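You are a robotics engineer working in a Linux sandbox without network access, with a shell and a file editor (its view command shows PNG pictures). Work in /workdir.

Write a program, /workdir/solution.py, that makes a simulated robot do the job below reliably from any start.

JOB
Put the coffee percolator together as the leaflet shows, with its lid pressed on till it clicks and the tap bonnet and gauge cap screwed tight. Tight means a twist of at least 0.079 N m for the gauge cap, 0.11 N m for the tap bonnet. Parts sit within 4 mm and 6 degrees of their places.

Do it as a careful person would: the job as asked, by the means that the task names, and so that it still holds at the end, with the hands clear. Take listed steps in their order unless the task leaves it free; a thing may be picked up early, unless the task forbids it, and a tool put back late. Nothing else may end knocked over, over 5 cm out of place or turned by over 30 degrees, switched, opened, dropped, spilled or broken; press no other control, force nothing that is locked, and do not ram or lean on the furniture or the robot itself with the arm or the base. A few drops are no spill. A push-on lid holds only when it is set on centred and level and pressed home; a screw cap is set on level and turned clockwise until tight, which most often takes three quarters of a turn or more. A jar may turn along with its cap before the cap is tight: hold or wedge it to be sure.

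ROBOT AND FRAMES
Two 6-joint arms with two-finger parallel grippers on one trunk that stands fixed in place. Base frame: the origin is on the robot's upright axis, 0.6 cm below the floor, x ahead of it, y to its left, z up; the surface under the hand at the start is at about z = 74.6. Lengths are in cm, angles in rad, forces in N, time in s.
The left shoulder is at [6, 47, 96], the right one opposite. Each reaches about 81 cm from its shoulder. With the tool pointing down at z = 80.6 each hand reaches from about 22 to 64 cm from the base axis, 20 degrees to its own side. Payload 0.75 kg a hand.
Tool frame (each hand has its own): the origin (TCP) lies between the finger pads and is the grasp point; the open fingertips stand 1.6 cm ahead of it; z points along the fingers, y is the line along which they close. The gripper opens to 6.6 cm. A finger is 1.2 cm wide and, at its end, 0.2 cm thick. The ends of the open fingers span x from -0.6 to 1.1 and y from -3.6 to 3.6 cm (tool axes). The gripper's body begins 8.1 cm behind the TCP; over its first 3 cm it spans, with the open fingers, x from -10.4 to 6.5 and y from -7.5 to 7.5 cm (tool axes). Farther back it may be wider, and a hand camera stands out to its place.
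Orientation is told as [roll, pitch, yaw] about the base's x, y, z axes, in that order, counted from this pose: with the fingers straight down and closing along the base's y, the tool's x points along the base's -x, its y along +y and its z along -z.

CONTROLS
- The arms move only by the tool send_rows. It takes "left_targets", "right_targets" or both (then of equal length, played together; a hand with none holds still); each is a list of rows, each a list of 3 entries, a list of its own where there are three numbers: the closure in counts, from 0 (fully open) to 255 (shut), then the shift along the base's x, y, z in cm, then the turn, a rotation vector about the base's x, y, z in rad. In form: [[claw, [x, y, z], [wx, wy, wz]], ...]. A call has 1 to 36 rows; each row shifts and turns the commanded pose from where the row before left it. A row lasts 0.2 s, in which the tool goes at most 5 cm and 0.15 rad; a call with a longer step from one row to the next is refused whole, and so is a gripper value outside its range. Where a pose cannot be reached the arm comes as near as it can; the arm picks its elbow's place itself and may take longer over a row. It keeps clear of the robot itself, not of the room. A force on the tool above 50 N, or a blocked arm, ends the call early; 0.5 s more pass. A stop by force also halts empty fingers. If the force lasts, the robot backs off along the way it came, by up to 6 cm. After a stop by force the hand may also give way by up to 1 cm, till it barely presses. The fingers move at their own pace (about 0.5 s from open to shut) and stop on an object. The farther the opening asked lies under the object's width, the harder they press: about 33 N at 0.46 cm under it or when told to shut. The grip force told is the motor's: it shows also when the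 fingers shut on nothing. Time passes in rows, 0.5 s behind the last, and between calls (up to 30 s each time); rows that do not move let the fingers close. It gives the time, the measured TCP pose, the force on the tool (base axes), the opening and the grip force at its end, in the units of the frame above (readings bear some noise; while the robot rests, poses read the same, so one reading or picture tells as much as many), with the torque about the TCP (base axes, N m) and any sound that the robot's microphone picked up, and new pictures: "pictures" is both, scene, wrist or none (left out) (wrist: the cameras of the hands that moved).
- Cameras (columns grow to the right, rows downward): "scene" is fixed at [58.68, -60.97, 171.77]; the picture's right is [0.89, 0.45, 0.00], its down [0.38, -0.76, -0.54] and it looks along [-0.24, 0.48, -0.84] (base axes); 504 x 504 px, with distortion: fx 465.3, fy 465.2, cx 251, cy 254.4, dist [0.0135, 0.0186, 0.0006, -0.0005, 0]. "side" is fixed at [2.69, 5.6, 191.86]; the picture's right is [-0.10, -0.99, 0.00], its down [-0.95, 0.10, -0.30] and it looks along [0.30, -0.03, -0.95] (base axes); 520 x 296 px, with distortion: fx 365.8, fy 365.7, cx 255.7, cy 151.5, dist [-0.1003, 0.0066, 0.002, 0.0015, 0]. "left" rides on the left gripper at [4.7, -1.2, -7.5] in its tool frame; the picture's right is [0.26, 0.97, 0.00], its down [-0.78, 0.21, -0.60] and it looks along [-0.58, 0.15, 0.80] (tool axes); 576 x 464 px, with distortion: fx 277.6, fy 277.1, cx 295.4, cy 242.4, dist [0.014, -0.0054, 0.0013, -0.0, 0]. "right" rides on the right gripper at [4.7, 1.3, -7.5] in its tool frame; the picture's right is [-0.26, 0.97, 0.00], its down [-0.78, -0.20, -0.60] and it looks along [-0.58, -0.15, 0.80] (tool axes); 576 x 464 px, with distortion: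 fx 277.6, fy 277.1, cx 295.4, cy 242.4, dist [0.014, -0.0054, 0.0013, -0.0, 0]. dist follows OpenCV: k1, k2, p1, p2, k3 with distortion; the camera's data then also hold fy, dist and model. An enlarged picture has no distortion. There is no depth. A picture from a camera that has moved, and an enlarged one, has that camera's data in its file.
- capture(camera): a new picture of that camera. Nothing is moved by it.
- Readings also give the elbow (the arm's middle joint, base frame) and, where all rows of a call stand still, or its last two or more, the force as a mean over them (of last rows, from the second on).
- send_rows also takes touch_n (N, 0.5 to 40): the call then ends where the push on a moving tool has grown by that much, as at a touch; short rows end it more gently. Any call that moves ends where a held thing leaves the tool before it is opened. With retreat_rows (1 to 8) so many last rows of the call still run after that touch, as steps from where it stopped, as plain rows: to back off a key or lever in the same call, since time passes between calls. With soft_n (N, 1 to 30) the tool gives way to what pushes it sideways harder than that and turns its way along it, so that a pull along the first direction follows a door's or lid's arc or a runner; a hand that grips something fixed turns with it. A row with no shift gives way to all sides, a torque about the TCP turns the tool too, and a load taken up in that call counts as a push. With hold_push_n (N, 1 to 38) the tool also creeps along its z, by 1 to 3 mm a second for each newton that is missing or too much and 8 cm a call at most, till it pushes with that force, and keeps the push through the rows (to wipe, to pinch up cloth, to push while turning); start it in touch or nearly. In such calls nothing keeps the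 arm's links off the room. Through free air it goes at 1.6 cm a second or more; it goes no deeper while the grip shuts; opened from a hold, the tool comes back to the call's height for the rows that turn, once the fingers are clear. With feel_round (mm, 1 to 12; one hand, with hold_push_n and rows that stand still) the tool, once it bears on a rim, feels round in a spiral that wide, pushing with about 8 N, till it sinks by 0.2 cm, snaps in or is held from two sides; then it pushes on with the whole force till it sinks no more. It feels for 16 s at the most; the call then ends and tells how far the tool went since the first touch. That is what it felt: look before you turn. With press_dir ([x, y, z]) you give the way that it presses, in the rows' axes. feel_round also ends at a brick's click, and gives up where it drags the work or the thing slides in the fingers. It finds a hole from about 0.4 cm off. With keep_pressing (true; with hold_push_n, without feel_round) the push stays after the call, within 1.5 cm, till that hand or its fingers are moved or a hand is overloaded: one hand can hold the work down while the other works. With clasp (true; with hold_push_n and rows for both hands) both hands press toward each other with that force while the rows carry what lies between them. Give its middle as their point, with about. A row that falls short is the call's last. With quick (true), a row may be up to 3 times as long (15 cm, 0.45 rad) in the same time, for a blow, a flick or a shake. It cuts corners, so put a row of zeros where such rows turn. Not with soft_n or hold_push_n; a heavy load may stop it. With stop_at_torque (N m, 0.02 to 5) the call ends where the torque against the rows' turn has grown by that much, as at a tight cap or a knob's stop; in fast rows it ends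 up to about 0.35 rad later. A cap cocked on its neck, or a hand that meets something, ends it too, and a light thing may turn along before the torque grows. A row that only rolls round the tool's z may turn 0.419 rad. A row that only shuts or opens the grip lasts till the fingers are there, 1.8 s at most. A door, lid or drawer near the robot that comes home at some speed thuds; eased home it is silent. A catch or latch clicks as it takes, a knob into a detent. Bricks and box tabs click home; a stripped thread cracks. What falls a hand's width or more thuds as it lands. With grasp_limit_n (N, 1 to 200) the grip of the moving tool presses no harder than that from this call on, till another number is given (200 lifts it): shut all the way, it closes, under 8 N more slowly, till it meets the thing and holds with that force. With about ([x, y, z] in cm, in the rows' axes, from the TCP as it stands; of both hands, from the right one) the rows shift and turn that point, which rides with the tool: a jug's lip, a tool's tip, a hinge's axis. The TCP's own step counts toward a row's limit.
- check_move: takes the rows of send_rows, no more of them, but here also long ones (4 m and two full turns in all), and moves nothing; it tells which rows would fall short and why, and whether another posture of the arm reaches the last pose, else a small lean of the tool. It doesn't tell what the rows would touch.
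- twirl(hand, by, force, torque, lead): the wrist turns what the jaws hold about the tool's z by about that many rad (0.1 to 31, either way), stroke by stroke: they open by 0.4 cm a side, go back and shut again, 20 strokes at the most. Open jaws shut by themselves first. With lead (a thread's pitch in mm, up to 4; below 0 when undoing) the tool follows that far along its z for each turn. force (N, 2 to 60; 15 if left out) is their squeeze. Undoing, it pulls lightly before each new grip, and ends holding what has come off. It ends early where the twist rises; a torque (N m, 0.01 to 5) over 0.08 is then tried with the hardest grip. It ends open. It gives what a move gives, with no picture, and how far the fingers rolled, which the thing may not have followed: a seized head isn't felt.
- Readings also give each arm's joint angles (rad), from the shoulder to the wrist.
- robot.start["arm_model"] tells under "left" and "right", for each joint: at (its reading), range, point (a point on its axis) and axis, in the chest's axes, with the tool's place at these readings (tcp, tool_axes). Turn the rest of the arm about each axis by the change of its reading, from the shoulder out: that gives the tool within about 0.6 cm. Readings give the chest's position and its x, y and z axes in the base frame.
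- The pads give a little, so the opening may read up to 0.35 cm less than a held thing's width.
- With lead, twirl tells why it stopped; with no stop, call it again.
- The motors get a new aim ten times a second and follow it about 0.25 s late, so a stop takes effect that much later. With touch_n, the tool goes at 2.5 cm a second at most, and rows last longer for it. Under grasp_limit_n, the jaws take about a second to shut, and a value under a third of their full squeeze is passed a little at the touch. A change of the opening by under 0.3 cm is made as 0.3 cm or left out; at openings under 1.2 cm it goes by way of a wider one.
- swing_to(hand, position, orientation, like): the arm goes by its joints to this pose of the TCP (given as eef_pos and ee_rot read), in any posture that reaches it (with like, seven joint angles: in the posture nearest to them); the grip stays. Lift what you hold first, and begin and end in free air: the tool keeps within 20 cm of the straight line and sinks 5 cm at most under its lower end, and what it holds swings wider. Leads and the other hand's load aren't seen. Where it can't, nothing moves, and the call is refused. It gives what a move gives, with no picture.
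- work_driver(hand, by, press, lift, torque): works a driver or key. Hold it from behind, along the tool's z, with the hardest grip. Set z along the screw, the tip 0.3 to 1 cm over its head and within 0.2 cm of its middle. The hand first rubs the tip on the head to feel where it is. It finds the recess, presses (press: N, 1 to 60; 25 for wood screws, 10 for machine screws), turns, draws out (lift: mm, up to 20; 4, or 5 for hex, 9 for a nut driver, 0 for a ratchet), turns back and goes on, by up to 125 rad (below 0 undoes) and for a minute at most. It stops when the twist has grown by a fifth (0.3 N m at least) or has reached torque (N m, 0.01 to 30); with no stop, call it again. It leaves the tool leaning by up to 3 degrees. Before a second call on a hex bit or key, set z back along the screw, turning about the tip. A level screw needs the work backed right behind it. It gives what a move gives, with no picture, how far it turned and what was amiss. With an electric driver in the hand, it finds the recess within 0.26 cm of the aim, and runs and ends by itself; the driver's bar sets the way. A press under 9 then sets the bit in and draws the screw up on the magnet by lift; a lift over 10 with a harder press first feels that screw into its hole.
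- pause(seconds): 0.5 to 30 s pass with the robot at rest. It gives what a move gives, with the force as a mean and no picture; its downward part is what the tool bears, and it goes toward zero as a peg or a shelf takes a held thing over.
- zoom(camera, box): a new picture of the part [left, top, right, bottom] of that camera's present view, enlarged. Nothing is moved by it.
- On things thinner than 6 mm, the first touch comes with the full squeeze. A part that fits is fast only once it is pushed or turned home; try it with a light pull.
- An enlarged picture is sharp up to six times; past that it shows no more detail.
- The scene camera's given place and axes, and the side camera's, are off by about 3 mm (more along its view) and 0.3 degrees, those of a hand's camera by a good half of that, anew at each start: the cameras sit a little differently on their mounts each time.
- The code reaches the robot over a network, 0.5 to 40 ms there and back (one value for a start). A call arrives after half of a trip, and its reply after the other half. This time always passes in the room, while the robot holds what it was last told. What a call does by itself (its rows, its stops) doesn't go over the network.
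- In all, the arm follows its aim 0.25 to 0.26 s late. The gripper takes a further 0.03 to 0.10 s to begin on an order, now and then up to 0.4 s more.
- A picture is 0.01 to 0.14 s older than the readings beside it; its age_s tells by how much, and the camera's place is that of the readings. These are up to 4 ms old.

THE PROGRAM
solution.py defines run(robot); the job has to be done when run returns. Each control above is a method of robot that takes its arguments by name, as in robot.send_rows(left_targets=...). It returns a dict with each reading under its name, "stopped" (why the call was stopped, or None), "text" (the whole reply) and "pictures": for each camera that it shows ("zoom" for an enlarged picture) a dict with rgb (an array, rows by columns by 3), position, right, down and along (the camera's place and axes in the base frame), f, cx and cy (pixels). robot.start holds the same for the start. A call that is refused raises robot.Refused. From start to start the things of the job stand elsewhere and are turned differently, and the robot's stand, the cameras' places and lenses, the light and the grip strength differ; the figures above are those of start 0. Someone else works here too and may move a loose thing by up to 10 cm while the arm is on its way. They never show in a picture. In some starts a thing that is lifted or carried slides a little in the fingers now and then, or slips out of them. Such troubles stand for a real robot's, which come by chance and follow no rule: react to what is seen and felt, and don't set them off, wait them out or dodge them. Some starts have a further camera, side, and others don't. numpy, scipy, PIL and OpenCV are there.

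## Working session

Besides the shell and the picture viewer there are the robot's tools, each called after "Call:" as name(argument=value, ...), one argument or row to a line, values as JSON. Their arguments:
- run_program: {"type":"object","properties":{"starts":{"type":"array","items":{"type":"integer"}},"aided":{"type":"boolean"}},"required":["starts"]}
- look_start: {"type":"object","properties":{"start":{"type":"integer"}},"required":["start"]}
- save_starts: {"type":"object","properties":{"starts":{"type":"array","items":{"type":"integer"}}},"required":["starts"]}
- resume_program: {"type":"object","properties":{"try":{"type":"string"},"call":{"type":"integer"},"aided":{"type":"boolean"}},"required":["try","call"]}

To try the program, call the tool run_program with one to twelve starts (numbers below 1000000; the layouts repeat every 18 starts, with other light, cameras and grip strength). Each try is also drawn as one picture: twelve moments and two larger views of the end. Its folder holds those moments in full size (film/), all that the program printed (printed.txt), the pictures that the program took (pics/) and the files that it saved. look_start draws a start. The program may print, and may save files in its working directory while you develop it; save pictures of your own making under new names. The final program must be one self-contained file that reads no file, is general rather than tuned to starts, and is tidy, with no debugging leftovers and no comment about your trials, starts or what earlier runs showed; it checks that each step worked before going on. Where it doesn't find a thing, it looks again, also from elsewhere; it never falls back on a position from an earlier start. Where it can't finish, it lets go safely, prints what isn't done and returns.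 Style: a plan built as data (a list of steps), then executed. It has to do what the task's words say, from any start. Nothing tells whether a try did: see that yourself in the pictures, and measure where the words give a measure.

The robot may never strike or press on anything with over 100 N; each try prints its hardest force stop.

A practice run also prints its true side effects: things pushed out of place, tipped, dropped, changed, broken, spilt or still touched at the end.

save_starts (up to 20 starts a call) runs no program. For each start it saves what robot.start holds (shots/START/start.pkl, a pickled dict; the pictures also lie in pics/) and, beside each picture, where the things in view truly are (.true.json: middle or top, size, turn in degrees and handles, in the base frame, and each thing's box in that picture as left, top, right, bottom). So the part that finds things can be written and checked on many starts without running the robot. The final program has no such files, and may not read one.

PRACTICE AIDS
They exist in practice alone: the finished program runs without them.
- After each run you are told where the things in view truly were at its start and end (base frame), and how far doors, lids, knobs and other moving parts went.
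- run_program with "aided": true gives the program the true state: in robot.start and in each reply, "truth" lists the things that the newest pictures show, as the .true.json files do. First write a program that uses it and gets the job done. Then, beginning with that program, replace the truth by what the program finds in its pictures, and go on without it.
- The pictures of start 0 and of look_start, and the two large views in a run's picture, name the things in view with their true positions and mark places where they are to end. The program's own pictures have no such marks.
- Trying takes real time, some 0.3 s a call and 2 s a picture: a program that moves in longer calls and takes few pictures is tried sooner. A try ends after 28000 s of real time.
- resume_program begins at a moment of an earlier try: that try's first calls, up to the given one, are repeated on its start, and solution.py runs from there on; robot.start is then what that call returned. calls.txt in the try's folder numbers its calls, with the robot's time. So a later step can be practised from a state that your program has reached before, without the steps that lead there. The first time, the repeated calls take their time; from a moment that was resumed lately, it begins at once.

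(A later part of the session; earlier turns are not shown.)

```bash
cd /workdir && cat parts/c_view.py parts/d_shapes.py parts/d_things.py
```

```text
# --------------------------------------------------------------------------- the hand and its camera

FINGER_SECTIONS = [(1.6, -0.12, 0.8), (-3.9, -2.15, 2.0), (-4.9, -2.4, 3.15), (-5.9, -2.4, 3.15), (-7.4, -1.7, 2.3)]
FAINT_EDGE = 2.5


def finger_pieces(opening):
    """The corners of both fingers' convex pieces in the tool frame."""
    rings = []
    for z, x0, x1 in FINGER_SECTIONS:
        inner, outer = opening / 2 + 0.1 * (1.6 - z), opening / 2 + min(0.2 + 0.45 * (1.6 - z), 2.7)
        rings.append(np.array([[x0, inner, z], [x1, inner, z], [x1, outer, z], [x0, outer, z]]))
    return [np.r_[a, b] * [1, side, 1] for side in (1, -1) for a, b in zip(rings, rings[1:])]


class View:
    """A picture from a hand's camera, free of distortion, with the motor angles it was taken at."""

    def __init__(self, arm, picture):
        self.arm, self.opening = arm, arm.opening
        self.focal = np.array([picture["f"], picture.get("fy", picture["f"])])
        self.centre = np.array([picture["cx"], picture["cy"]]) - 0.5
        self.rgb = np.asarray(picture["rgb"], np.uint8)
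        if "dist" in picture:
            lens = np.array([[self.focal[0], 0, self.centre[0]], [0, self.focal[1], self.centre[1]], [0, 0, 1]])
            maps = cv2.initUndistortRectifyMap(lens, np.array(picture["dist"], float), None, lens,
                                               self.rgb.shape[1::-1], cv2.CV_32FC1)
            self.rgb = cv2.remap(self.rgb, *maps, cv2.INTER_CUBIC, borderMode=cv2.BORDER_REPLICATE)
        self.size = np.array(self.rgb.shape[1::-1])
        self.told_pose = camera_pose(picture)
        self.told_mount = inverse(arm.told_pose(arm.motors)) @ self.told_pose
        self.levels = {}
        self.place()
        self.loads = [Thing(arm.load.shape, self.tool @ arm.load.pose)] if arm.load else []

    def place(self):
        """Works out by the arm's calibration where the camera was and what the fingers hide."""
        self.motors = self.arm.told_angles(self.told_pose @ inverse(self.arm.told_mount))
        self.tool = self.arm.forward(self.motors + self.arm.offsets)
        self.pose = self.tool @ self.arm.mount
        self.eye = self.pose[:3, 3]
        self.free = np.ones(self.rgb.shape[:2], np.uint8)
        for piece in finger_pieces(self.opening):
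            hull = cv2.convexHull(np.clip(self.project(carry(self.tool, piece))[0], -2e4, 2e4).round().astype(np.int32))
            cv2.fillConvexPoly(self.free, hull, 0)
            cv2.polylines(self.free, [hull], True, 0, 2 + int(0.02 * self.focal[0]))

    def project(self, points):
        """Pixels and depths of points of the base frame."""
        local = (points - self.eye) @ self.pose[:3, :3]
        depth = np.maximum(local[..., 2], 0.05)
        return local[..., :2] / depth[..., None] * self.focal + self.centre, depth

    def rays(self, pixels):
        flat = (np.asarray(pixels, float) - self.centre) / self.focal
        return np.concatenate([flat, np.ones(flat.shape[:-1] + (1,))], -1)

    def shows(self, pixels):
        index = np.round(pixels).astype(int)
        inside = ((index > 1) & (index < self.size - 2)).all(-1)
        index = np.clip(index, 0, self.size - 1)
        return inside & (self.free[index[..., 1], index[..., 0]] > 0)

    def slopes(self, level):
        """The picture's gradient in its strongest colour, at a size halved so many times."""
        if level not in self.levels:
            picture = self.rgb.astype(np.float32)
            for _ in range(level):
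                picture = cv2.pyrDown(picture)
            picture, gain = cv2.GaussianBlur(picture, (0, 0), 0.7), 0.25 / np.sqrt(cv2.blur(picture, (15, 15)) + 10)
            both = np.stack([gain * cv2.Scharr(picture, -1, *order) for order in ((1, 0), (0, 1))], -1)
            strongest = np.sum(both * both, -1).argmax(-1)
            self.levels[level] = np.take_along_axis(both, strongest[..., None, None], 2)[:, :, 0]
        return self.levels[level]

    def edges_at(self, pixels, normals, level):
        """At rows of pixels: the gradient along the normals, and how far (0 to 1) it looks like such an edge."""
        slope = cv2.remap(self.slopes(level), (pixels / 2 ** level).astype(np.float32), None, cv2.INTER_LINEAR)
        along = (slope[..., 0] * normals[..., 0] + slope[..., 1] * normals[..., 1]) ** 2
        across = slope[..., 0] ** 2 + slope[..., 1] ** 2 - along
        return np.sqrt(along), along / (along + 8 * across + FAINT_EDGE ** 2)


# --------------------------------------------------------------------------- self-calibration

CALIBRATION_SPREAD = np.repeat([0.03, 0.06, 0.15, 0.003, 0.3, 0.006], 3)


def features(view):
    grey = cv2.cvtColor(view.rgb, cv2.COLOR_RGB2GRAY)
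    sift = cv2.SIFT_create(1200, contrastThreshold=0.012, enable_precise_upscale=True)
    keys, described = sift.detectAndCompute(grey, cv2.erode(view.free, np.ones((15, 15))))
    if len(keys) < 2:
        return np.zeros((0, 3)), np.zeros((0, 128), np.float32)
    return view.rays([key.pt for key in keys]), np.sqrt(described / described.sum(1, keepdims=True))


def common_points(views):
    """For each point that two views seem to share: their numbers, the ray in each, and how doubtful it is."""
    found = [features(view) for view in views]
    matches = []
    for i, (rays_i, described_i) in enumerate(found):
        for j, (rays_j, described_j) in enumerate(found[:i]):
            if min(len(rays_i), len(rays_j)) < 12:
                continue
            alike = described_i @ described_j.T
            best = alike.argmax(1)
            mutual = np.nonzero(alike.argmax(0)[best] == np.arange(len(best)))[0]
            gaps = np.sqrt(np.maximum(2 - 2 * np.partition(alike[mutual], -2, axis=1)[:, -2:], 1e-9))
            matches.append((np.full(len(mutual), i), np.full(len(mutual), j), rays_i[mutual], rays_j[best[mutual]],
                            gaps[:, 1] / gaps[:, 0]))
    if not matches:
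        raise Trouble("the hand cameras show nothing to go by")
    return [np.concatenate(column) for column in zip(*matches)]


def calibrate(arms, views):
    """Finds the joint offsets, camera mounts and feet of the arms with which the rays of all views meet.

    Returns, for the arm that is less sure, the number of rays that do.
    """
    own = [[k for k, view in enumerate(views) if view.arm is arm] for arm in arms]
    for arm, numbers in zip(arms, own):
        told = np.array([views[k].told_mount for k in numbers])
        arm.told_mount = frame(told[:, :3, 3].mean(0), Rotation.from_matrix(told[:, :3, :3]).mean().as_matrix())
    for view in views:
        view.place()
    motors = np.array([view.motors for view in views])
    i, j, rays_i, rays_j, doubt = common_points(views)

    def misses(unknowns, chosen):
        poses = np.zeros((len(views), 4, 4))
        for arm, numbers, values in zip(arms, own, unknowns.reshape(len(arms), -1) * CALIBRATION_SPREAD):
            arm.offsets = values[:6]
            arm.mount = frame(arm.told_mount[:3, 3] + values[6:9], rot(values[9:12]) @ arm.told_mount[:3, :3])
            arm.foot = frame(arm.shoulder + values[12:15], rot(values[15:])) @ frame(-arm.shoulder)
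            poses[numbers] = arm.forward(motors[numbers] + arm.offsets) @ arm.mount
        axes_i, axes_j = poses[i[chosen], :3, :3], poses[j[chosen], :3, :3]
        a, b = np.einsum("nab,nb->na", axes_i, rays_i[chosen]), np.einsum("nab,nb->na", axes_j, rays_j[chosen])
        baseline = poses[j[chosen], :3, 3] - poses[i[chosen], :3, 3]
        plane_a, plane_b = np.cross(baseline, a), np.cross(baseline, b)
        slopes = np.c_[np.einsum("nab,na->nb", axes_j[..., :2], plane_a), np.einsum("nab,na->nb", axes_i[..., :2], plane_b)]
        return views[0].focal[0] * np.sum(plane_a * b, axis=1) / (norm(slopes) + 1e-9)

    unknowns = np.zeros(len(arms) * len(CALIBRATION_SPREAD))
    nudges = 1e-4 * np.eye(len(unknowns))
    chosen, likely = np.nonzero(doubt < 0.7)[0], np.nonzero(doubt < 0.85)[0]
    for tolerance in np.maximum(20 * 0.75 ** np.arange(26), 0.4):
        if tolerance < 1.5:
            chosen = likely[np.abs(misses(unknowns, likely)) < 5]
        miss = misses(unknowns, chosen)
        slope = np.array([misses(unknowns + nudge, chosen) - miss for nudge in nudges]) / 1e-4
        weight = tolerance ** 2 / (tolerance ** 2 + miss ** 2 / 2) ** 2
        unknowns -= np.linalg.solve(slope * weight @ slope.T + np.eye(len(unknowns)), slope @ (weight * miss) + unknowns)
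    met = chosen[np.abs(misses(unknowns, chosen)) < 1]
    for view in views:
        view.place()
    return min(int(np.sum(np.isin(i[met], numbers) & np.isin(j[met], numbers))) for numbers in own)


# --------------------------------------------------------------------------- shapes

FAR = 6.0


def line_marks(start, end, count):
    """Points along a line, each with the line's direction."""
    shares = (np.arange(count)[:, None] + 0.5) / count
    return np.stack([start + shares * (end - start), np.tile(unit(end - start), (count, 1))], 1)


def mark_count(length):
    return max(2, int(min(length / 0.12, 40 + length)))


@dataclass(frozen=True)
class Round:
    """A solid of revolution with an upright axis at x: a rod, a tube with a bore, or a cone.

    Its edges that show in pictures are among: top, bottom, sides, inner top, j for inner bottom.
    """
    radius: float
    low: float
    high: float
    bore: float = 0.0
    taper: float = 0.0
    x: float = 0.0
    edges: str = "tbsi"

    def distance(self, points):
        r, z = np.hypot(points[..., 0] - self.x, points[..., 1]), points[..., 2]
        slope = self.taper / (self.high - self.low)
        mantle = (r - self.radius + slope * (z - self.low)) / math.hypot(1, slope)
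        radial = r - self.radius + min(self.taper, 0)
        if self.bore:
            radial = np.maximum(radial, self.bore - r)
        axial = np.maximum(self.low - z, z - self.high)
        return np.maximum(mantle, np.where((radial > 0) & (axial > 0), np.hypot(radial, axial), np.maximum(radial, axial)))

    def points(self, gap=1.0):
        circle = heading(np.linspace(0, math.tau, max(8, int(math.tau * self.radius / gap)), endpoint=False))
        return np.concatenate([circle * (self.radius - share * self.taper) + [self.x, 0, self.low + share * (self.high - self.low)]
                               for share in np.linspace(0, 1, 2 + int((self.high - self.low) / gap))])

    def outline(self, eye):
        """Points on the edges as seen from the eye, each with the edge's direction."""
        marks = [np.zeros((0, 2, 3))]
        foot, top = np.array([[self.x, 0, self.low], [self.x, 0, self.high]])
        for name, centre, radius in (("t", top, self.radius - self.taper), ("b", foot, self.radius),
                                     ("i", top, self.bore), ("j", foot, self.bore)):
            if name in self.edges and radius:
                out = heading(np.linspace(0, math.tau, mark_count(math.tau * radius), endpoint=False))
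                marks.append(np.stack([centre + radius * out, out[:, [1, 0, 2]] * [-1, 1, 0]], 1))
        radius_at_eye = self.radius - self.taper * (eye[2] - self.low) / (self.high - self.low)
        away = norm((eye - foot)[:2])
        if "s" in self.edges and abs(radius_at_eye) < away:
            for out in heading(bearing(eye - foot) + np.array([1, -1]) * math.acos(radius_at_eye / away)):
                marks.append(line_marks(foot + self.radius * out, top + (self.radius - self.taper) * out,
                                        mark_count(self.high - self.low)))
        return np.concatenate(marks)

    def hides(self, eye, points, shrink):
        """Whether the solid stands between the eye and each point."""
        eye, rays = eye - [self.x, 0, 0], points - eye
        ends = (np.array([[self.low + shrink], [self.high - shrink]]) - eye[2]) / (rays[:, 2] + 1e-9)
        first, last = np.maximum(ends.min(0), 0), np.minimum(ends.max(0), 1)
        slope = self.taper / (self.high - self.low)
        radius, growth = self.radius - shrink * math.hypot(1, slope) - slope * (eye[2] - self.low), -slope * rays[:, 2]
        deepest = (radius * growth - rays[:, :2] @ eye[:2]) / (np.sum(rays[:, :2] ** 2, 1) - growth ** 2 + 1e-9)
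        shares = np.array([first, last, np.clip(deepest, first, last)])
        r = np.hypot(eye[0] + shares * rays[:, 0], eye[1] + shares * rays[:, 1])
        return (first < last) & (r < radius + growth * shares).any(0) & (r >= (self.bore and self.bore + shrink)).any(0)


@dataclass(frozen=True)
class Block:
    """A box given by its middle and its size, pitched about y, with the directions of its edges that show."""
    middle: tuple
    size: tuple
    pitch: float = 0.0
    edges: str = "xyz"

    def distance(self, points):
        beyond = np.abs((points - self.middle) @ about(Y, self.pitch)) - np.array(self.size) / 2
        return norm(np.maximum(beyond, 0)) + np.minimum(beyond.max(-1), 0)

    def points(self, gap=1.0):
        grid = np.stack(np.meshgrid(*[np.linspace(-0.5, 0.5, 2 + int(s / gap)) for s in self.size]), -1).reshape(-1, 3)
        on_edge = (np.abs(grid) == 0.5).sum(1) >= 2
        return grid[on_edge] * self.size @ about(Y, self.pitch).T + self.middle

    def outline(self, eye):
        half = about(Y, self.pitch).T * np.array(self.size)[:, None] / 2
        marks = [np.zeros((0, 2, 3))]
        for k in map("xyz".index, self.edges):
            for a, b in ((1, 1), (1, -1), (-1, 1), (-1, -1)):
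                middle = self.middle + a * half[k - 1] + b * half[k - 2]
                marks.append(line_marks(middle - half[k], middle + half[k], mark_count(self.size[k])))
        return np.concatenate(marks)

    def hides(self, eye, points, shrink):
        axes, half = about(Y, self.pitch), np.array(self.size) / 2 - shrink
        ends = (np.array([[-half], [half]]) - (eye - self.middle) @ axes) / ((points - eye) @ axes + 1e-9)
        return np.maximum(ends.min(0).max(-1), 0) < np.minimum(ends.max(0).min(-1), 1)


@dataclass(frozen=True)
class Rest:
    """A way to rest on the table: the tilt of the axis, and the heights of the origin and of the clearest outline."""
    outline: float
    tilt: float = 0.0
    height: float = 0.0


@dataclass(frozen=True)
class Grip:
    """Where the pads take hold, how wide the thing is there, and the hand's possible turns about z."""
    place: tuple
    width: float
    turns: tuple = tuple(range(0, 360, 15))
    gape: float = 2.2


@dataclass(eq=False)
class Shape:
    """What a thing is like, in its own frame: the origin under its middle, z along its axis.

    It looks the same after a turn by its period, or after any turn if that is zero.
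    """
    name: str
    solids: list
    rests: list = field(default_factory=list)
    grips: list = field(default_factory=list)
    period: int = 0
    reversible: bool = False
    colour: str = ""

    def __post_init__(self):
        self.points = np.concatenate([solid.points() for solid in self.solids])
        self.low, self.high = self.points.min(0), self.points.max(0)
        self.radius, self.height = norm(self.points[:, :2]).max(), self.high[2]

    def distance(self, points):
        return np.min([solid.distance(points) for solid in self.solids], axis=0)


@dataclass(eq=False)
class Thing:
    shape: Shape
    pose: np.ndarray

    @property
    def place(self):
        return self.pose[:3, 3]

    @property
    def axis(self):
        return self.pose[:3, 2]

    @property
    def middle(self):
        return self.place + self.axis * self.shape.height / 2

    def distance(self, points):
        local = (points - self.place) @ self.pose[:3, :3]
        near = ((local > self.shape.low - FAR) & (local < self.shape.high + FAR)).all(-1)
        distance = np.full(points.shape[:-1], FAR)
        if near.any():
            distance[near] = np.minimum(self.shape.distance(local[near]), FAR)
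        return distance

    def hides(self, eye, points, shrink=0.02):
        local = carry(inverse(self.pose), np.vstack([eye, points]))
        return np.any([solid.hides(local[0], local[1:], shrink) for solid in self.shape.solids], axis=0)

    def outline(self, eye):
        local = (eye - self.place) @ self.pose[:3, :3]
        marks = np.concatenate([solid.outline(local) for solid in self.shape.solids]) @ self.pose[:3, :3].T
        return marks[:, 0] + self.place, marks[:, 1]


def distance_to(things, points):
    distance = np.full(points.shape[:-1], FAR)
    for thing in things:
        distance = np.minimum(distance, thing.distance(points))
    return distance


# --------------------------------------------------------------------------- the things of the job

GAUGE_X, TAP_X, FLOOR = 12.02, 17.51, 6.0
POT = Shape("percolator pot", [
    Round(8.0, 6.2, 20, bore=7.7, edges="tsij"), Round(8.0, 5.0, 6.2, edges=""), Round(8.26, 0, 5.0),
    Round(2.8, 6.9, 7.0, bore=2.43, edges="i"), Round(2.8, 6.2, 6.25, bore=2.05, edges="i"),
    Block((0, 9.35, 16.7), (4.8, 2.7, 1.7)), Block((0, -9.35, 16.7), (4.8, 2.7, 1.7)),
    Block((12.3, 0, 7.05), (8.6, 1.45, 1.05), edges="x"),
    Round(1.49, 6.4, 8.1, bore=1.03, x=TAP_X, edges="tbs"), Round(1.3, 8.1, 8.9, bore=1.03, x=TAP_X, edges="tsi"),
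    Round(1.1, 5.8, 6.6, x=TAP_X, edges=""), Round(0.6, 4.2, 5.8, x=TAP_X, edges="bs"),
    Round(1.04, 6.2, 9.0, bore=0.88, x=GAUGE_X), Round(0.9, 6.2, 7.0, x=GAUGE_X, edges=""),
    Block((9.5, 0, 16.2), (3.0, 1.18, 0.5), edges="x"),
    Round(1.24, 15.8, 16.6, bore=0.64, x=GAUGE_X, edges="tbs"), Round(0.9, 16.6, 17.4, bore=0.64, x=GAUGE_X)],
    [Rest(20.0)],
    [Grip((TAP_X, 0, 7.2), 3.0, (0, 180)), Grip((0, 9.7, 16.7), 4.8, (90, 270)), Grip((0, -9.7, 16.7), 4.8, (90, 270))],
    period=360)
STEM = Shape("pump stem", [
    Round(2.0, 0, 0.7), Round(2.0, 0.7, 1.7, taper=1.5, edges="s"), Round(1.05, 4.2, 4.5, edges="t"),
    Round(0.49, 1.7, 13.2, edges="s"), Round(0.49, 13.2, 13.5, taper=0.15, edges="t")],
    [Rest(0.7), Rest(1.2, 96.9, 2.07)], [Grip((0, 0, 11.9), 1.0)])
SPRING = Shape("stem spring", [Round(0.79, 0, 2.05, bore=0.67)],
               [Rest(2.05), Rest(0.9, 90, 0.83)], [Grip((0, 0, 1.3), 1.65)], reversible=True)
BASKET = Shape("coffee basket", [
    Round(5.2, 0, 4.5, bore=5.03, edges="tsi"), Round(5.1, 0, 0.2, bore=0.56, edges=""), Round(0.8, 0, 4.5, bore=0.56, edges="tsi")],
    [Rest(4.5)], [Grip((0, 0, 3.3), 1.6, gape=1.8)])
SPREADER = Shape("water spreader", [Round(5.4, 0, 0.3, bore=0.56, edges="t"), Round(1.1, 0.3, 1.4, bore=0.56)],
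                 [Rest(0.3)], [Grip((0, 0, 0.95), 2.2)])
LID = Shape("percolator lid", [
    Round(7.6, 0, 0.6, edges=""), Round(8.28, 0.6, 1.05, edges="t"), Round(8.28, 1.05, 2.25, taper=7.1, edges=""),
    Round(1.14, 2.25, 3.3, edges="bs"), Round(1.74, 3.3, 4.4, edges="bs"), Round(1.74, 4.4, 4.6, taper=0.1, edges="t")],
    [Rest(1.05)], [Grip((0, 0, 3.8), 3.5)])
SEAL = Shape("tap seal", [
    Round(0.8, 0, 0.4, taper=-0.2, edges="bs"), Round(1.0, 0.4, 1.8, edges="bs"), Round(1.0, 1.8, 2.2, taper=0.2, edges="ts")],
    [Rest(2.2), Rest(1.0, 90, 1.0)], [Grip((0, 0, 1.6), 2.0)], reversible=True, colour="orange")
BONNET = Shape("tap bonnet", [
    Round(1.83, 0, 2.1, bore=1.38, edges="tbs"), Round(1.8, 1.4, 2.1, edges=""), Block((0, 0, 3.6), (1.44, 0.74, 3.0))],
    [Rest(1.8, 90, 1.8), Rest(1.5, 108, 2.35), Rest(2.1)], [Grip((0, 0, 3.9), 0.8, (0, 180), 1.6), Grip((0, 0, 1.2), 3.7)],
    period=180, colour="black")
TUBE = Shape("gauge tube", [Round(0.59, 0, 10.4, bore=0.39)] +
             [Round(0.6, band - 0.06, band + 0.06, edges="tb") for band in (3.8, 5.2, 6.6, 8.0)],
             [Rest(0.6, 90, 0.6)], [Grip((0, 0, 9.4), 1.2)])
CAP = Shape("gauge cap", [Round(1.37, 0, 2.1, bore=0.98, edges="tbs"), Round(1.35, 1.4, 2.1, edges="")],
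            [Rest(2.1), Rest(1.4, 90, 1.36)], [Grip((0, 0, 1.2), 2.75)], colour="black")
HOLDER = Shape("tube holder", [Block((0, 0, 1.5), (5, 5, 3))], [Rest(3.0)], period=90)

# The table with its two leaflets, and the room to keep out of around them; the origin is mid front edge.
TABLE_DEPTH, TABLE_WIDTH = 46.0, 119.8
BENCH = Shape("table", [
    Block((37, 0, -0.02), (74, TABLE_WIDTH, 0.04), edges="xy"), Block((36.6, -37, 0.15), (19.2, 42.1, 0.3), edges="xy"),
    Block((35.3, 37, 13.5), (0.2, 42.1, 30.1), 30 * DEG, edges="yz"),
    Block((38.7, -37, 13.5), (0.2, 42.1, 30.1), -30 * DEG, edges="yz")])
SURROUNDINGS = Shape("surroundings", BENCH.solids[1:] + [
    Block((42, 37, 8), (10, 42, 16)), Block((37, -37, 11), (17, 28, 22)), Block((61, 0, 5), (28, 120, 10)),
    Block((48, -10.5, 6), (6, 6, 12)), Block((45, 93, 0), (90, 60, 40))])
STAND = Shape("robot's stand", [Block((0, 0, 78), (38, 124, 12))])


@dataclass(eq=False)
class Seat:
    """Where a part belongs on the pot.

    The heights are those of the part's foot: above everything, where it first engages, where it is let go, and at home.
    Play is how far off centre it may come in; twist is what tightens a screwed part, in N m.
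    """
    part: Shape
    on: Shape
    marks: np.ndarray
    x: float
    over: float
    mouth: float
    release: float
    home: float
    play: float
    twist: float = 0.0
```

```bash
cd /workdir && cat parts/e_fitting.py parts/e_search.py parts/f_planning.py
```

```text
# --------------------------------------------------------------------------- fitting shapes to pictures

@dataclass
class Leeway:
    """How far a thing may be from where it is supposed: shifts along given axes and turns about them."""
    shifts: tuple
    turns: tuple = (0, 0, 0)
    origin: np.ndarray = None

    def moves(self, thing):
        """The pivot, and one row of shift and turn for each freedom."""
        origin = frame(thing.place) if self.origin is None else self.origin
        sizes = np.r_[self.shifts, self.turns]
        return origin[:3, 3], (np.kron(np.eye(2), origin[:3, :3].T) * sizes[:, None])[sizes > 0]


def moved(thing, pivot, move):
    return Thing(thing.shape, frame(pivot + move[:3], rot(move[3:])) @ frame(-pivot) @ thing.pose)


class Sighting:
    """The edges of a thing that one view should show, and how their pixels go along with its moves."""

    def __init__(self, thing, view, others, pivot, moves):
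        points, directions = thing.outline(view.eye)
        pixels, depth = view.project(points)
        along = (view.project(points + 0.01 * directions)[0] - pixels) * (100 * depth / view.focal[0])[:, None]
        seen = view.shows(pixels) & (depth > 1)
        for hiding in [thing, *others, *(load for load in view.loads if load.shape is not thing.shape)]:
            if seen.any():
                seen[seen] = ~hiding.hides(view.eye, points[seen], 0.02 if hiding is thing else -0.03)
        self.view, self.seen, self.pixels = view, seen, pixels[seen]
        self.normals = unit(along[seen, ::-1] * [1, -1]).astype(np.float32)
        self.weights = np.minimum(norm(along[seen]), 1)
        self.scale = view.focal[0] / depth[seen].mean() if seen.any() else 1.0
        shifts = moves[:, None, :3] + np.cross(moves[:, None, 3:], points[seen] - pivot)
        self.flow = (view.project(points[seen] + 1e-3 * shifts)[0] - self.pixels) * 1e3

    def level(self, width):
        """The size of picture in which an edge is about so many pixels wide."""
        return int(np.clip(math.log2(max(width, 1)), 0, 5))

    def support(self, guesses, width):
        pixels = self.pixels + np.tensordot(guesses, self.flow, 1)
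        return self.view.edges_at(pixels, self.normals, self.level(width))[1] @ self.weights

    def nearest_edges(self, width):
        """For each pixel, how far along its normal an edge is and how clear."""
        level = self.level(width / 2.5)
        steps = np.arange(-12, 13) * max(width / 5, 0.5)
        pixels = self.pixels[:, None] + steps[:, None] * self.normals[:, None]
        strength, clear = self.view.edges_at(pixels, self.normals[:, None], level)
        strength = ndimage.gaussian_filter1d(strength, 0.8, axis=1)
        left, here, right = strength[:, :-2], strength[:, 1:-1], strength[:, 2:]
        clear = clear[:, 1:-1] * ((here > left) & (here >= right))
        best = np.arange(len(here)), np.argmax(clear * np.sqrt(here) * np.exp(-0.5 * (steps[1:-1] / width) ** 2), 1)
        fine = 0.5 * (right - left)[best] / np.maximum((2 * here - left - right)[best], 1e-6)
        return steps[1:-1][best[1]] + np.clip(fine, -1, 1) * (steps[1] - steps[0]), clear[best]


@dataclass
class Fit:
    """A thing as the views show it, with the share and the number of its edge points that they bear out."""
    thing: Thing
    share: float = 0.0
    count: float = 0.0


def sightings(thing, views, others, pivot, moves):
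    found = (Sighting(thing, view, others, pivot, moves) for view in views)
    return [sighting for sighting in found if len(sighting.pixels) >= 6]


def rough_guesses(found, freedoms):
    """Searches the leeway from coarse to fine; returns the few guesses that lay most edges right."""
    random = np.random.default_rng(0)
    across = np.concatenate([np.sum(s.flow * s.normals, -1) / s.scale for s in found], 1)
    effects, directions = np.linalg.eigh(across @ across.T / across.shape[1])
    effects = np.sqrt(np.maximum(effects, 1e-12))
    finest = max(0.015, 0.5 / max(s.scale for s in found))
    grain = finest
    while np.prod(np.maximum(4 * effects / grain, 1)) > 1200:
        grain *= 1.2
    guesses = random.uniform(-2, 2, (1500, freedoms))
    guesses[:300] /= 2
    while True:
        support = sum(s.support(guesses, grain * s.scale) for s in found) * np.exp(-0.012 * np.sum(guesses ** 2, 1))
        kept = []
        for _ in range(8):
            kept.append(guesses[support.argmax()])
            support[norm((guesses - kept[-1]) @ directions * effects) < 1.5 * grain] *= 0.01
        if grain < finest:
            return kept[:3]
        spread = random.normal(size=(50, 1, freedoms)) * np.minimum(0.6 * grain / effects, 0.5) @ directions.T
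        guesses = np.concatenate([kept, *(kept + spread)])
        grain *= 0.6


def refine(thing, views, others, pivot, moves, guess):
    """Draws the thing's outline onto the nearest edges, by least squares."""
    for reach in (0.08, 0.05, 0.03, 0.025):
        found = sightings(moved(thing, pivot, guess @ moves), views, others, pivot + guess @ moves[:, :3], moves)
        if not found:
            return Fit(thing)
        widths = [max(reach * s.scale, 0.6 + 12 * reach) for s in found]
        edges = [s.nearest_edges(width) for s, width in zip(found, widths)]
        off = np.concatenate([edge[0] / width for edge, width in zip(edges, widths)])
        slope = np.concatenate([np.sum(s.flow * s.normals, -1) / width for s, width in zip(found, widths)], 1)
        counts = np.concatenate([s.weights for s in found])
        clear = counts * np.concatenate([edge[1] for edge in edges])
        step = np.zeros(len(moves))
        for _ in range(5):
            weight = clear / (1 + (off - step @ slope) ** 2) ** 2
            step = np.linalg.solve(slope * weight @ slope.T + np.eye(len(moves)), slope @ (weight * off) - guess)
        guess = guess + step
    return Fit(moved(thing, pivot, guess @ moves), weight.sum() / max(counts.sum(), 25 * len(views)), weight.sum())


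def fit(thing, views, leeway, others=()):
    """The pose within the leeway in which the thing's outline best matches the edges in the views."""
    pivot, moves = leeway.moves(thing)
    found = sightings(thing, views, others, pivot, moves)
    if not found:
        return Fit(thing)
    return max((refine(thing, views, others, pivot, moves, guess) for guess in rough_guesses(found, len(moves))),
               key=lambda result: result.share)


# --------------------------------------------------------------------------- finding things on the table

CELL = 0.2
SURE = 0.2


def find_bench(views, arms):
    """The table stands before the robot, some way below its shoulders."""
    below = arms[0].shoulder[2] - 22
    rough = [fit(Thing(BENCH, frame((x, y, below))), views[::2], Leeway((3, 3, 0.8), (0, 0, 0.08)))
             for x in (24, 32) for y in (-8, 0, 8)]
    return fit(max(rough, key=lambda result: result.share).thing, views, Leeway((0.5, 0.5, 0.4), (0, 0, 0.01)))


def best_views(thing, views, others, count):
    """The views that show the thing largest."""
    def size(view):
        pixels, depth = view.project(points)
        shown = view.shows(pixels)
        for other in others:
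            shown &= ~other.hides(view.eye, points)
        return np.mean(shown * view.focal[0] / depth)

    points = carry(thing.pose, thing.shape.points[::1 + len(thing.shape.points) // 40])
    return sorted(views, key=size, reverse=True)[:count]


def resting_leeway(thing, shift, rise):
    """The freedom of a thing that stands or lies on the table."""
    spin = min(0.15, 2 * shift / thing.shape.radius) if thing.shape.period else 0
    if thing.axis[2] > 0.9:
        return Leeway((shift, shift, rise), (0, 0, spin))
    return Leeway((shift, shift, rise), (spin, 0.03, 0.1), frame(thing.middle, about(Z, bearing(thing.axis))))


def has_its_colour(thing, views):
    """Whether the thing looks orange or black if it should, and not orange otherwise."""
    body = 0.85 * (carry(thing.pose, thing.shape.points) - thing.middle) + thing.middle
    ring = thing.place + (thing.shape.radius + 3) * heading(np.arange(0, math.tau, 0.5))
    inside, outside = [], []
    for view in views:
        for colours, points in ((inside, body), (outside, ring)):
            pixels = view.project(points)[0]
            column, row = pixels[view.shows(pixels)].round().astype(int).T
            colours.extend(view.rgb[row, column])
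    if not inside or not outside:
        return False
    red, green, blue = np.median(inside, axis=0)
    if thing.shape.colour == "black":
        return np.percentile(np.max(inside, axis=1), 15) < 0.4 * np.percentile(outside, 70)
    return (red > 1.25 * green and red > 1.6 * blue + 15) == (thing.shape.colour == "orange")


class TableMap:
    """The table seen from above: the edges on which the views agree, at any height over it."""

    def __init__(self, bench, views):
        self.bench, self.views, self.layers = bench, views, {}
        x, y = np.meshgrid(np.arange(-6, TABLE_DEPTH + 4, CELL), np.arange(-TABLE_WIDTH / 2 - 4, TABLE_WIDTH / 2 + 4, CELL))
        self.points = carry(bench.pose, np.stack([x, y, 0 * x], -1))
        covered = Thing(SURROUNDINGS, bench.pose).hides(1e4 * Z, self.points.reshape(-1, 3)).reshape(x.shape)
        self.on_table = (x > 0) & (np.abs(y) < TABLE_WIDTH / 2) & ~covered

    def edges(self, height):
        """Complex numbers with the clearness of each cell's edge and twice the angle of its normal."""
        if height not in self.layers:
            total, count = 0, 1.0
            for view in self.views:
                pixels, depth = view.project(self.points + height * Z)
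                plan = cv2.remap(view.rgb, pixels.astype(np.float32), None, cv2.INTER_LINEAR)
                plan = 16 * np.sqrt(plan.astype(np.float32) + 10)
                slope = (cv2.Scharr(plan, -1, 1, 0) + 1j * cv2.Scharr(plan, -1, 0, 1)) / 32
                weight = view.shows(pixels) * np.minimum(25 / depth, 1.5) ** 2
                total = total + weight * np.sum(slope ** 2, -1) / (np.sum(np.abs(slope) ** 2, -1) + 150)
                count = count + weight
            self.layers[height] = ndimage.gaussian_filter(total / count, 0.6)
        return self.layers[height]

    def match(self, thing, height):
        """How well the thing's outline from above matches with its middle on each cell."""
        eye = thing.middle + [0.1, 0, 1e4]
        points, directions = thing.outline(eye)
        used = ~thing.hides(eye, points) & ((np.abs(points[:, 2] - height) < 0.05) | (thing.axis[2] < 0.9))
        used &= np.abs(directions[:, 2]) < 0.5
        column, row = np.round((points[used] - thing.middle)[:, :2] / CELL).astype(int).T
        half = max(np.abs(column).max(), np.abs(row).max())
        stamp = np.zeros((2 * half + 1, 2 * half + 1), complex)
        np.add.at(stamp, (row + half, column + half), -np.exp(2j * bearing(directions[used])) / used.sum())
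        edges = self.edges(height)
        return cv2.filter2D(edges.real, -1, stamp.real) + cv2.filter2D(edges.imag, -1, stamp.imag)

    def likely_things(self, shape, rest, free, count):
        yaws = np.arange(0, 360 if rest.tilt else 90 if shape is HOLDER else 1, 10) * DEG
        things = [Thing(shape, frame(rest.height * Z, axes)) for axes in about(Z, yaws) @ about(Y, rest.tilt * DEG)]
        matches = np.array([self.match(thing, rest.outline) * free for thing in things])
        for _ in range(count):
            k, row, column = np.unravel_index(matches.argmax(), matches.shape)
            spot = frame(self.points[row, column], self.bench.pose[:3, :3])
            yield Thing(shape, spot @ shifted(things[k].pose, things[k].middle * [-1, -1, 0]))
            matches[np.cos(yaws - yaws[k]) > 0.8, max(row - 8, 0):row + 9, max(column - 8, 0):column + 9] = 0

    def find(self, shape, others):
        """The best match for the shape anywhere on the table where no other thing is."""
        taken = [thing.distance(self.points + height * Z) < 0.5 for thing in others for height in (0.1, 1.0)]
        free = self.on_table & ~ndimage.binary_fill_holes(np.any(taken, axis=0))
        results = []
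        for rest in shape.rests:
            for thing in self.likely_things(shape, rest, free, 1 if shape is POT else 4):
                views = best_views(thing, self.views, others, 8)
                result = fit(best_spin(thing, views, others), views, resting_leeway(thing, 0.25, 0.15), others)
                if not has_its_colour(result.thing, views):
                    result.share /= 3
                if rest is not shape.rests[0]:
                    result.share *= 0.75
                results.append(result)
        return max(results, key=lambda result: result.share)


def best_spin(thing, views, others):
    """The thing turned about its own axis as the views suggest."""
    if not thing.shape.period:
        return thing

    def support(turned):
        found = sightings(turned, views, others, turned.place, np.zeros((1, 6)))
        return sum(s.support(np.zeros((1, 1)), 0.3 * step * thing.shape.radius * s.scale)[0] - 0.15 * s.weights.sum()
                   for s in found)

    step = min(0.25, 0.8 / thing.shape.radius)
    spins = frame(axes=about(Z, np.arange(0, thing.shape.period * DEG, step)))
    return max((Thing(thing.shape, pose) for pose in thing.pose @ spins), key=support)


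# --------------------------------------------------------------------------- keeping clear

HAND_BLOCKS = [Block((0, 0, -9.0), (4.0, 15.0, 3.1)), Block((-0.9, 0, -12), (4.8, 4.0, 6.0)),
               Block((-8.4, 0, -11.7), (4.4, 5.2, 3.0), -25 * DEG)]


def hand_points(arm, opening):
    """Points on the outline of a hand in its tool frame."""
    camera = Block((5.2, math.copysign(1.35, arm.mount[1, 3]), -8.2), (1.8, 2.0, 1.8), -37 * DEG)
    edges = [np.linspace(piece[:4], piece[4:], 1 + int(piece[0, 2] - piece[4, 2]), endpoint=False).reshape(-1, 3)
             for piece in finger_pieces(opening)]
    return np.concatenate(edges + [block.points() for block in HAND_BLOCKS + [camera]])


def clearance(arm, q, points, things):
    """The least distance of an arm, with the given points riding on its tool, from the things."""
    tool = arm.forward(q)
    outline = carry(tool, points)
    wrist = tool[..., :3, 3] - arm.hand * tool[..., :3, 2]
    links = np.concatenate([np.linspace(wrist + 4 * tool[..., :3, 2], wrist, 2, axis=-2),
                            np.linspace(wrist, arm.elbow(q), 10, axis=-2)], -2)
    hand = distance_to(things, outline).min(-1)
    return np.minimum(hand, 2 * (distance_to(things, links).min(-1) - 3.5))


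def find_way(arm, goal, points, things, table):
    """Joint angles by way of which an arm gets to its goal with room to spare, or None."""
    start = arm.joints

    def room(q):
        return np.minimum(clearance(arm, q, points, things), carry(arm.forward(q), points)[..., 2].min(-1) - table)

    ends = arm.forward(np.array([start, goal]))
    room_at_ends = room(np.array([start, goal]))
    nodes = [start[None], goal[None]]
    for q in np.linspace(start, goal, 5):
        pose, out = arm.forward(q), heading(q[0])
        nodes += [arm.solve(frame(pose[:3, 3] + up * Z - back * out, about(np.cross(out, Z), tip) @ pose[:3, :3]))[None]
                  for up, back, tip in [(3, 0, 0), (7, 0, 0), (7, 5, 0), (12, 1, 0), (17, 4, 0), (17, 4, 0.3), (24, 0, 0),
                                        (14, 12, 0), (24, 10, 0), (32, 12, 0), (2, 10, 0)]]
        nodes.append(arm.solve(shifted(pose, -6 * pose[:3, 2]))[None])
        nodes.append(np.array([[q[0], -0.35, 1.6, 0, 1.6, q[5]]]))
    nodes = np.concatenate(nodes)
    usable = (arm.margin(nodes) > 0) & (room(nodes) > min(room_at_ends.min(), 1.0))
    usable[:2] = True
    nodes = nodes[usable]
    places = arm.forward(nodes)[:, :3, 3]
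    lengths = norm(places[:, None] - places) + 4 * norm(nodes[:, None] - nodes) + 3

    def passable(a, b, spare):
        q = np.linspace(nodes[a], nodes[b], 3 + int(lengths[a, b] / 1.2))
        away = norm(arm.forward(q)[:, None, :3, 3] - ends[:, :3, 3])
        needed = np.minimum(spare, (room_at_ends - 0.15 + 0.12 * away).min(1))
        return all(np.all(room(q[first::4]) >= needed[first::4]) for first in (2, 0, 1, 3))

    for spare in (2.5, 1.2):
        costs, checked = lengths.copy(), set()
        while True:
            totals, before = csgraph.dijkstra(costs, indices=0, return_predecessors=True)
            if not np.isfinite(totals[1]):
                break
            way = [1]
            while way[0]:
                way.insert(0, before[way[0]])
            for a, b in zip(way, way[1:]):
                if (a, b) not in checked and not passable(a, b, spare):
                    costs[a, b] = costs[b, a] = np.inf
                    break
                checked.add((a, b))
            else:
                return nodes[way[1:]]
    return None


# --------------------------------------------------------------------------- choosing grasps and places

PAD = np.array([0.33, 0, 1.25])
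PITCHES = np.arange(-60, 61, 7.5) * DEG
TURNS = frame(axes=about(Z, np.arange(0, 360, 15) * DEG))
APPROACH = 6.0


def grasps(grip, pitches, pad=PAD):
    """Poses of the tool in a thing's frame, by pitch about the line of closing and by turn about the thing's axis."""
    axes = about(Z, np.array(grip.turns) * DEG) @ about(Y, pitches)[:, None] @ FINGERS_DOWN
    return frame(grip.place, axes) @ frame(-pad)


def backed(pose, by):
    return pose @ frame(-by * Z)


def strain(arm, poses, points, things, table):
    """How awkward each pose of the tool is for the arm; infinite where it can't be reached or something is in the way."""
    q = arm.solve(poses)
    margin = arm.margin(q)
    usable = (margin > 0.03) & (carry(poses, points)[..., 2].min(-1) > table + 0.12)
    room = clearance(arm, q[usable], points, things)
    cost = np.full(usable.shape, np.inf)
    cost[usable] = np.where(room > 0.1, 0.5 / np.clip(room, 0.1, 3) + 0.08 / margin[usable] + 0.4 * np.abs(q[usable, 3]), np.inf)
    return cost


def picking_strain(arm, thing, grip, grasp, others, table):
    poses, points = thing.pose @ grasp, hand_points(arm, min(grip.width + grip.gape, OPEN))
    cost = np.max([strain(arm, pose, points, others, table)
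                   for pose in (poses, backed(poses, APPROACH / 2), backed(poses, APPROACH), shifted(poses, 4 * Z))], axis=0)
    return np.where(thing.shape.distance(carry(grasp, points)).min(-1) > 0.05, cost, np.inf)


def placing_strain(arm, grip, poses, heights, others, table):
    points = hand_points(arm, grip.width + 1.0)
    return np.max([strain(arm, shifted(poses, height * Z), points, others, table) for height in heights], axis=0)


@dataclass
class Carry:
    """A way to take a thing somewhere: the tool's pose in the thing's frame is its grasp."""
    cost: float
    arm: Arm = None
    thing: Thing = None
    grip: Grip = None
    grasp: np.ndarray = None


def plan_carry(arm, thing, goal, drop, others, table, on_axis=False):
    """The best grasp with which the arm both lifts the thing and lowers it onto the goal from so high above."""
    best = Carry(np.inf)
    ends = [thing]
    if thing.shape.reversible and thing.axis[2] < 0.9:
        ends.append(Thing(thing.shape, thing.pose @ frame(thing.shape.height * Z, about(X, math.pi))))
    for grip in thing.shape.grips[:1 if on_axis else None]:
        pitches = np.zeros(1) if on_axis else PITCHES
        options = grasps(grip, pitches, PAD * [0, 0, 1] if on_axis else PAD)
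        placing = placing_strain(arm, grip, goal @ TURNS @ options[:, :1], (0, drop / 2, drop), others, table).min(1)
        for end in ends if np.isfinite(placing).any() else ():
            cost = picking_strain(arm, end, grip, options, others, table) + (placing + 3 * pitches ** 2)[:, None]
            cost += 10 * np.abs((end.pose @ options)[..., 2, 1])
            if cost.min() < best.cost:
                best = Carry(cost.min(), arm, end, grip, options.reshape(-1, 4, 4)[cost.argmin()])
    return best


def free_spots(shape, bench, things):
    """Places on the table with room for a thing of the shape, and how much room there is."""
    x, y = np.meshgrid(np.arange(shape.radius + 2.5, TABLE_DEPTH, 2.0), np.arange(-50, 51, 2.0))
    spots = carry(bench.pose, np.stack([x, y, 0 * x], -1).reshape(-1, 3))
    ring = shape.radius * heading(np.arange(0, math.tau, 0.4))
    points = np.concatenate([share * ring + height * Z for share in (0.3, 1) for height in (0.3, 7, 15)])
    room = distance_to(things, spots[:, None] + points).min(1)
    return spots[room > 1.5], room[room > 1.5]


POT_WALL = np.concatenate([8.3 * heading(np.arange(0, math.tau, 0.15)) + height * Z for height in (0.3, 5, 19)])
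POT_FITTINGS = POT.points[norm(POT.points[:, :2]) > 9][::5]


def pot_route(pot, bench, fixed, loose, shortfall):
    """Poses through which the pot slides to where the shortfall is least; it crosses loose things only if it must."""
    steps = np.meshgrid(np.arange(-17, 4) * 1.5, np.arange(-15, 16) * 1.5, np.arange(-22, 23) * 10 * DEG, indexing="ij")
    states = np.stack(steps, -1)

    def poses_at(values):
        return frame(pot.place + values * [1, 1, 0], about(Z, values[..., 2]) @ pot.pose[:3, :3])

    def room(things):
        fittings = np.array([distance_to(things, carry(slab, POT_FITTINGS)).min(-1) for slab in poses])
        return np.minimum(distance_to(things, carry(poses[:, :, :1], POT_WALL)).min(-1), 0.7 * fittings).ravel()

    poses, start = poses_at(states), norm(states).argmin()
    from_edge = carry(inverse(bench.pose), poses[..., :3, 3].reshape(-1, 3))[:, 0] - 8.3
    firm, soft = np.minimum(room(fixed), from_edge), room(loose)
    toll = 1 + np.maximum(2.5 - np.minimum(firm, soft), 0) ** 2 + 15 * (soft < 0.9)
    toll[firm < min(0.9, firm[start] - 0.1)] = 1e6
    pairs = cKDTree(states.reshape(-1, 3) / [1.5, 1.5, 10 * DEG]).query_pairs(1.8, output_type="ndarray").T
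    lengths = norm(np.subtract(*states.reshape(-1, 3)[pairs]) * [1, 1, 8]) * toll[pairs].mean(0)
    totals, before = csgraph.dijkstra(coo_matrix((lengths, pairs), (toll.size,) * 2), False, start, True)
    way = [np.argmin(totals + 3 * toll + 20 * shortfall(poses).ravel())]
    while way[0] != start:
        way.insert(0, before[way[0]])
    route = states.reshape(-1, 3)[way]
    route[1:-1] = (route[:-2] + 2 * route[1:-1] + route[2:]) / 4
    return poses_at(route)


def plan_drag(arms, route, others, table):
    """The grasp that takes the pot farthest along its route, and the number of poses it gets through."""
    best, reached = Carry(np.inf), 0
    pot = Thing(POT, route[0])
    for arm in arms:
        for grip in POT.grips:
            options = grasps(grip, PITCHES).reshape(-1, 4, 4)
            cost = picking_strain(arm, pot, grip, options, others, table) + grip.place[2] / 3 + 3 * options[:, 2, 2]
            for grasp, first in zip(options[np.isfinite(cost)], cost[np.isfinite(cost)]):
                along = placing_strain(arm, grip, route @ grasp, (0, 3), others, table)
                count = int(np.cumprod(along < 2.5).sum())
                total = first + along[:count].max(initial=0) + (len(route) - count) + 4 * (count < len(route))
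                if count > 1 and total < best.cost:
                    best, reached = Carry(total, arm, pot, grip, grasp), count
    return best, reached
```

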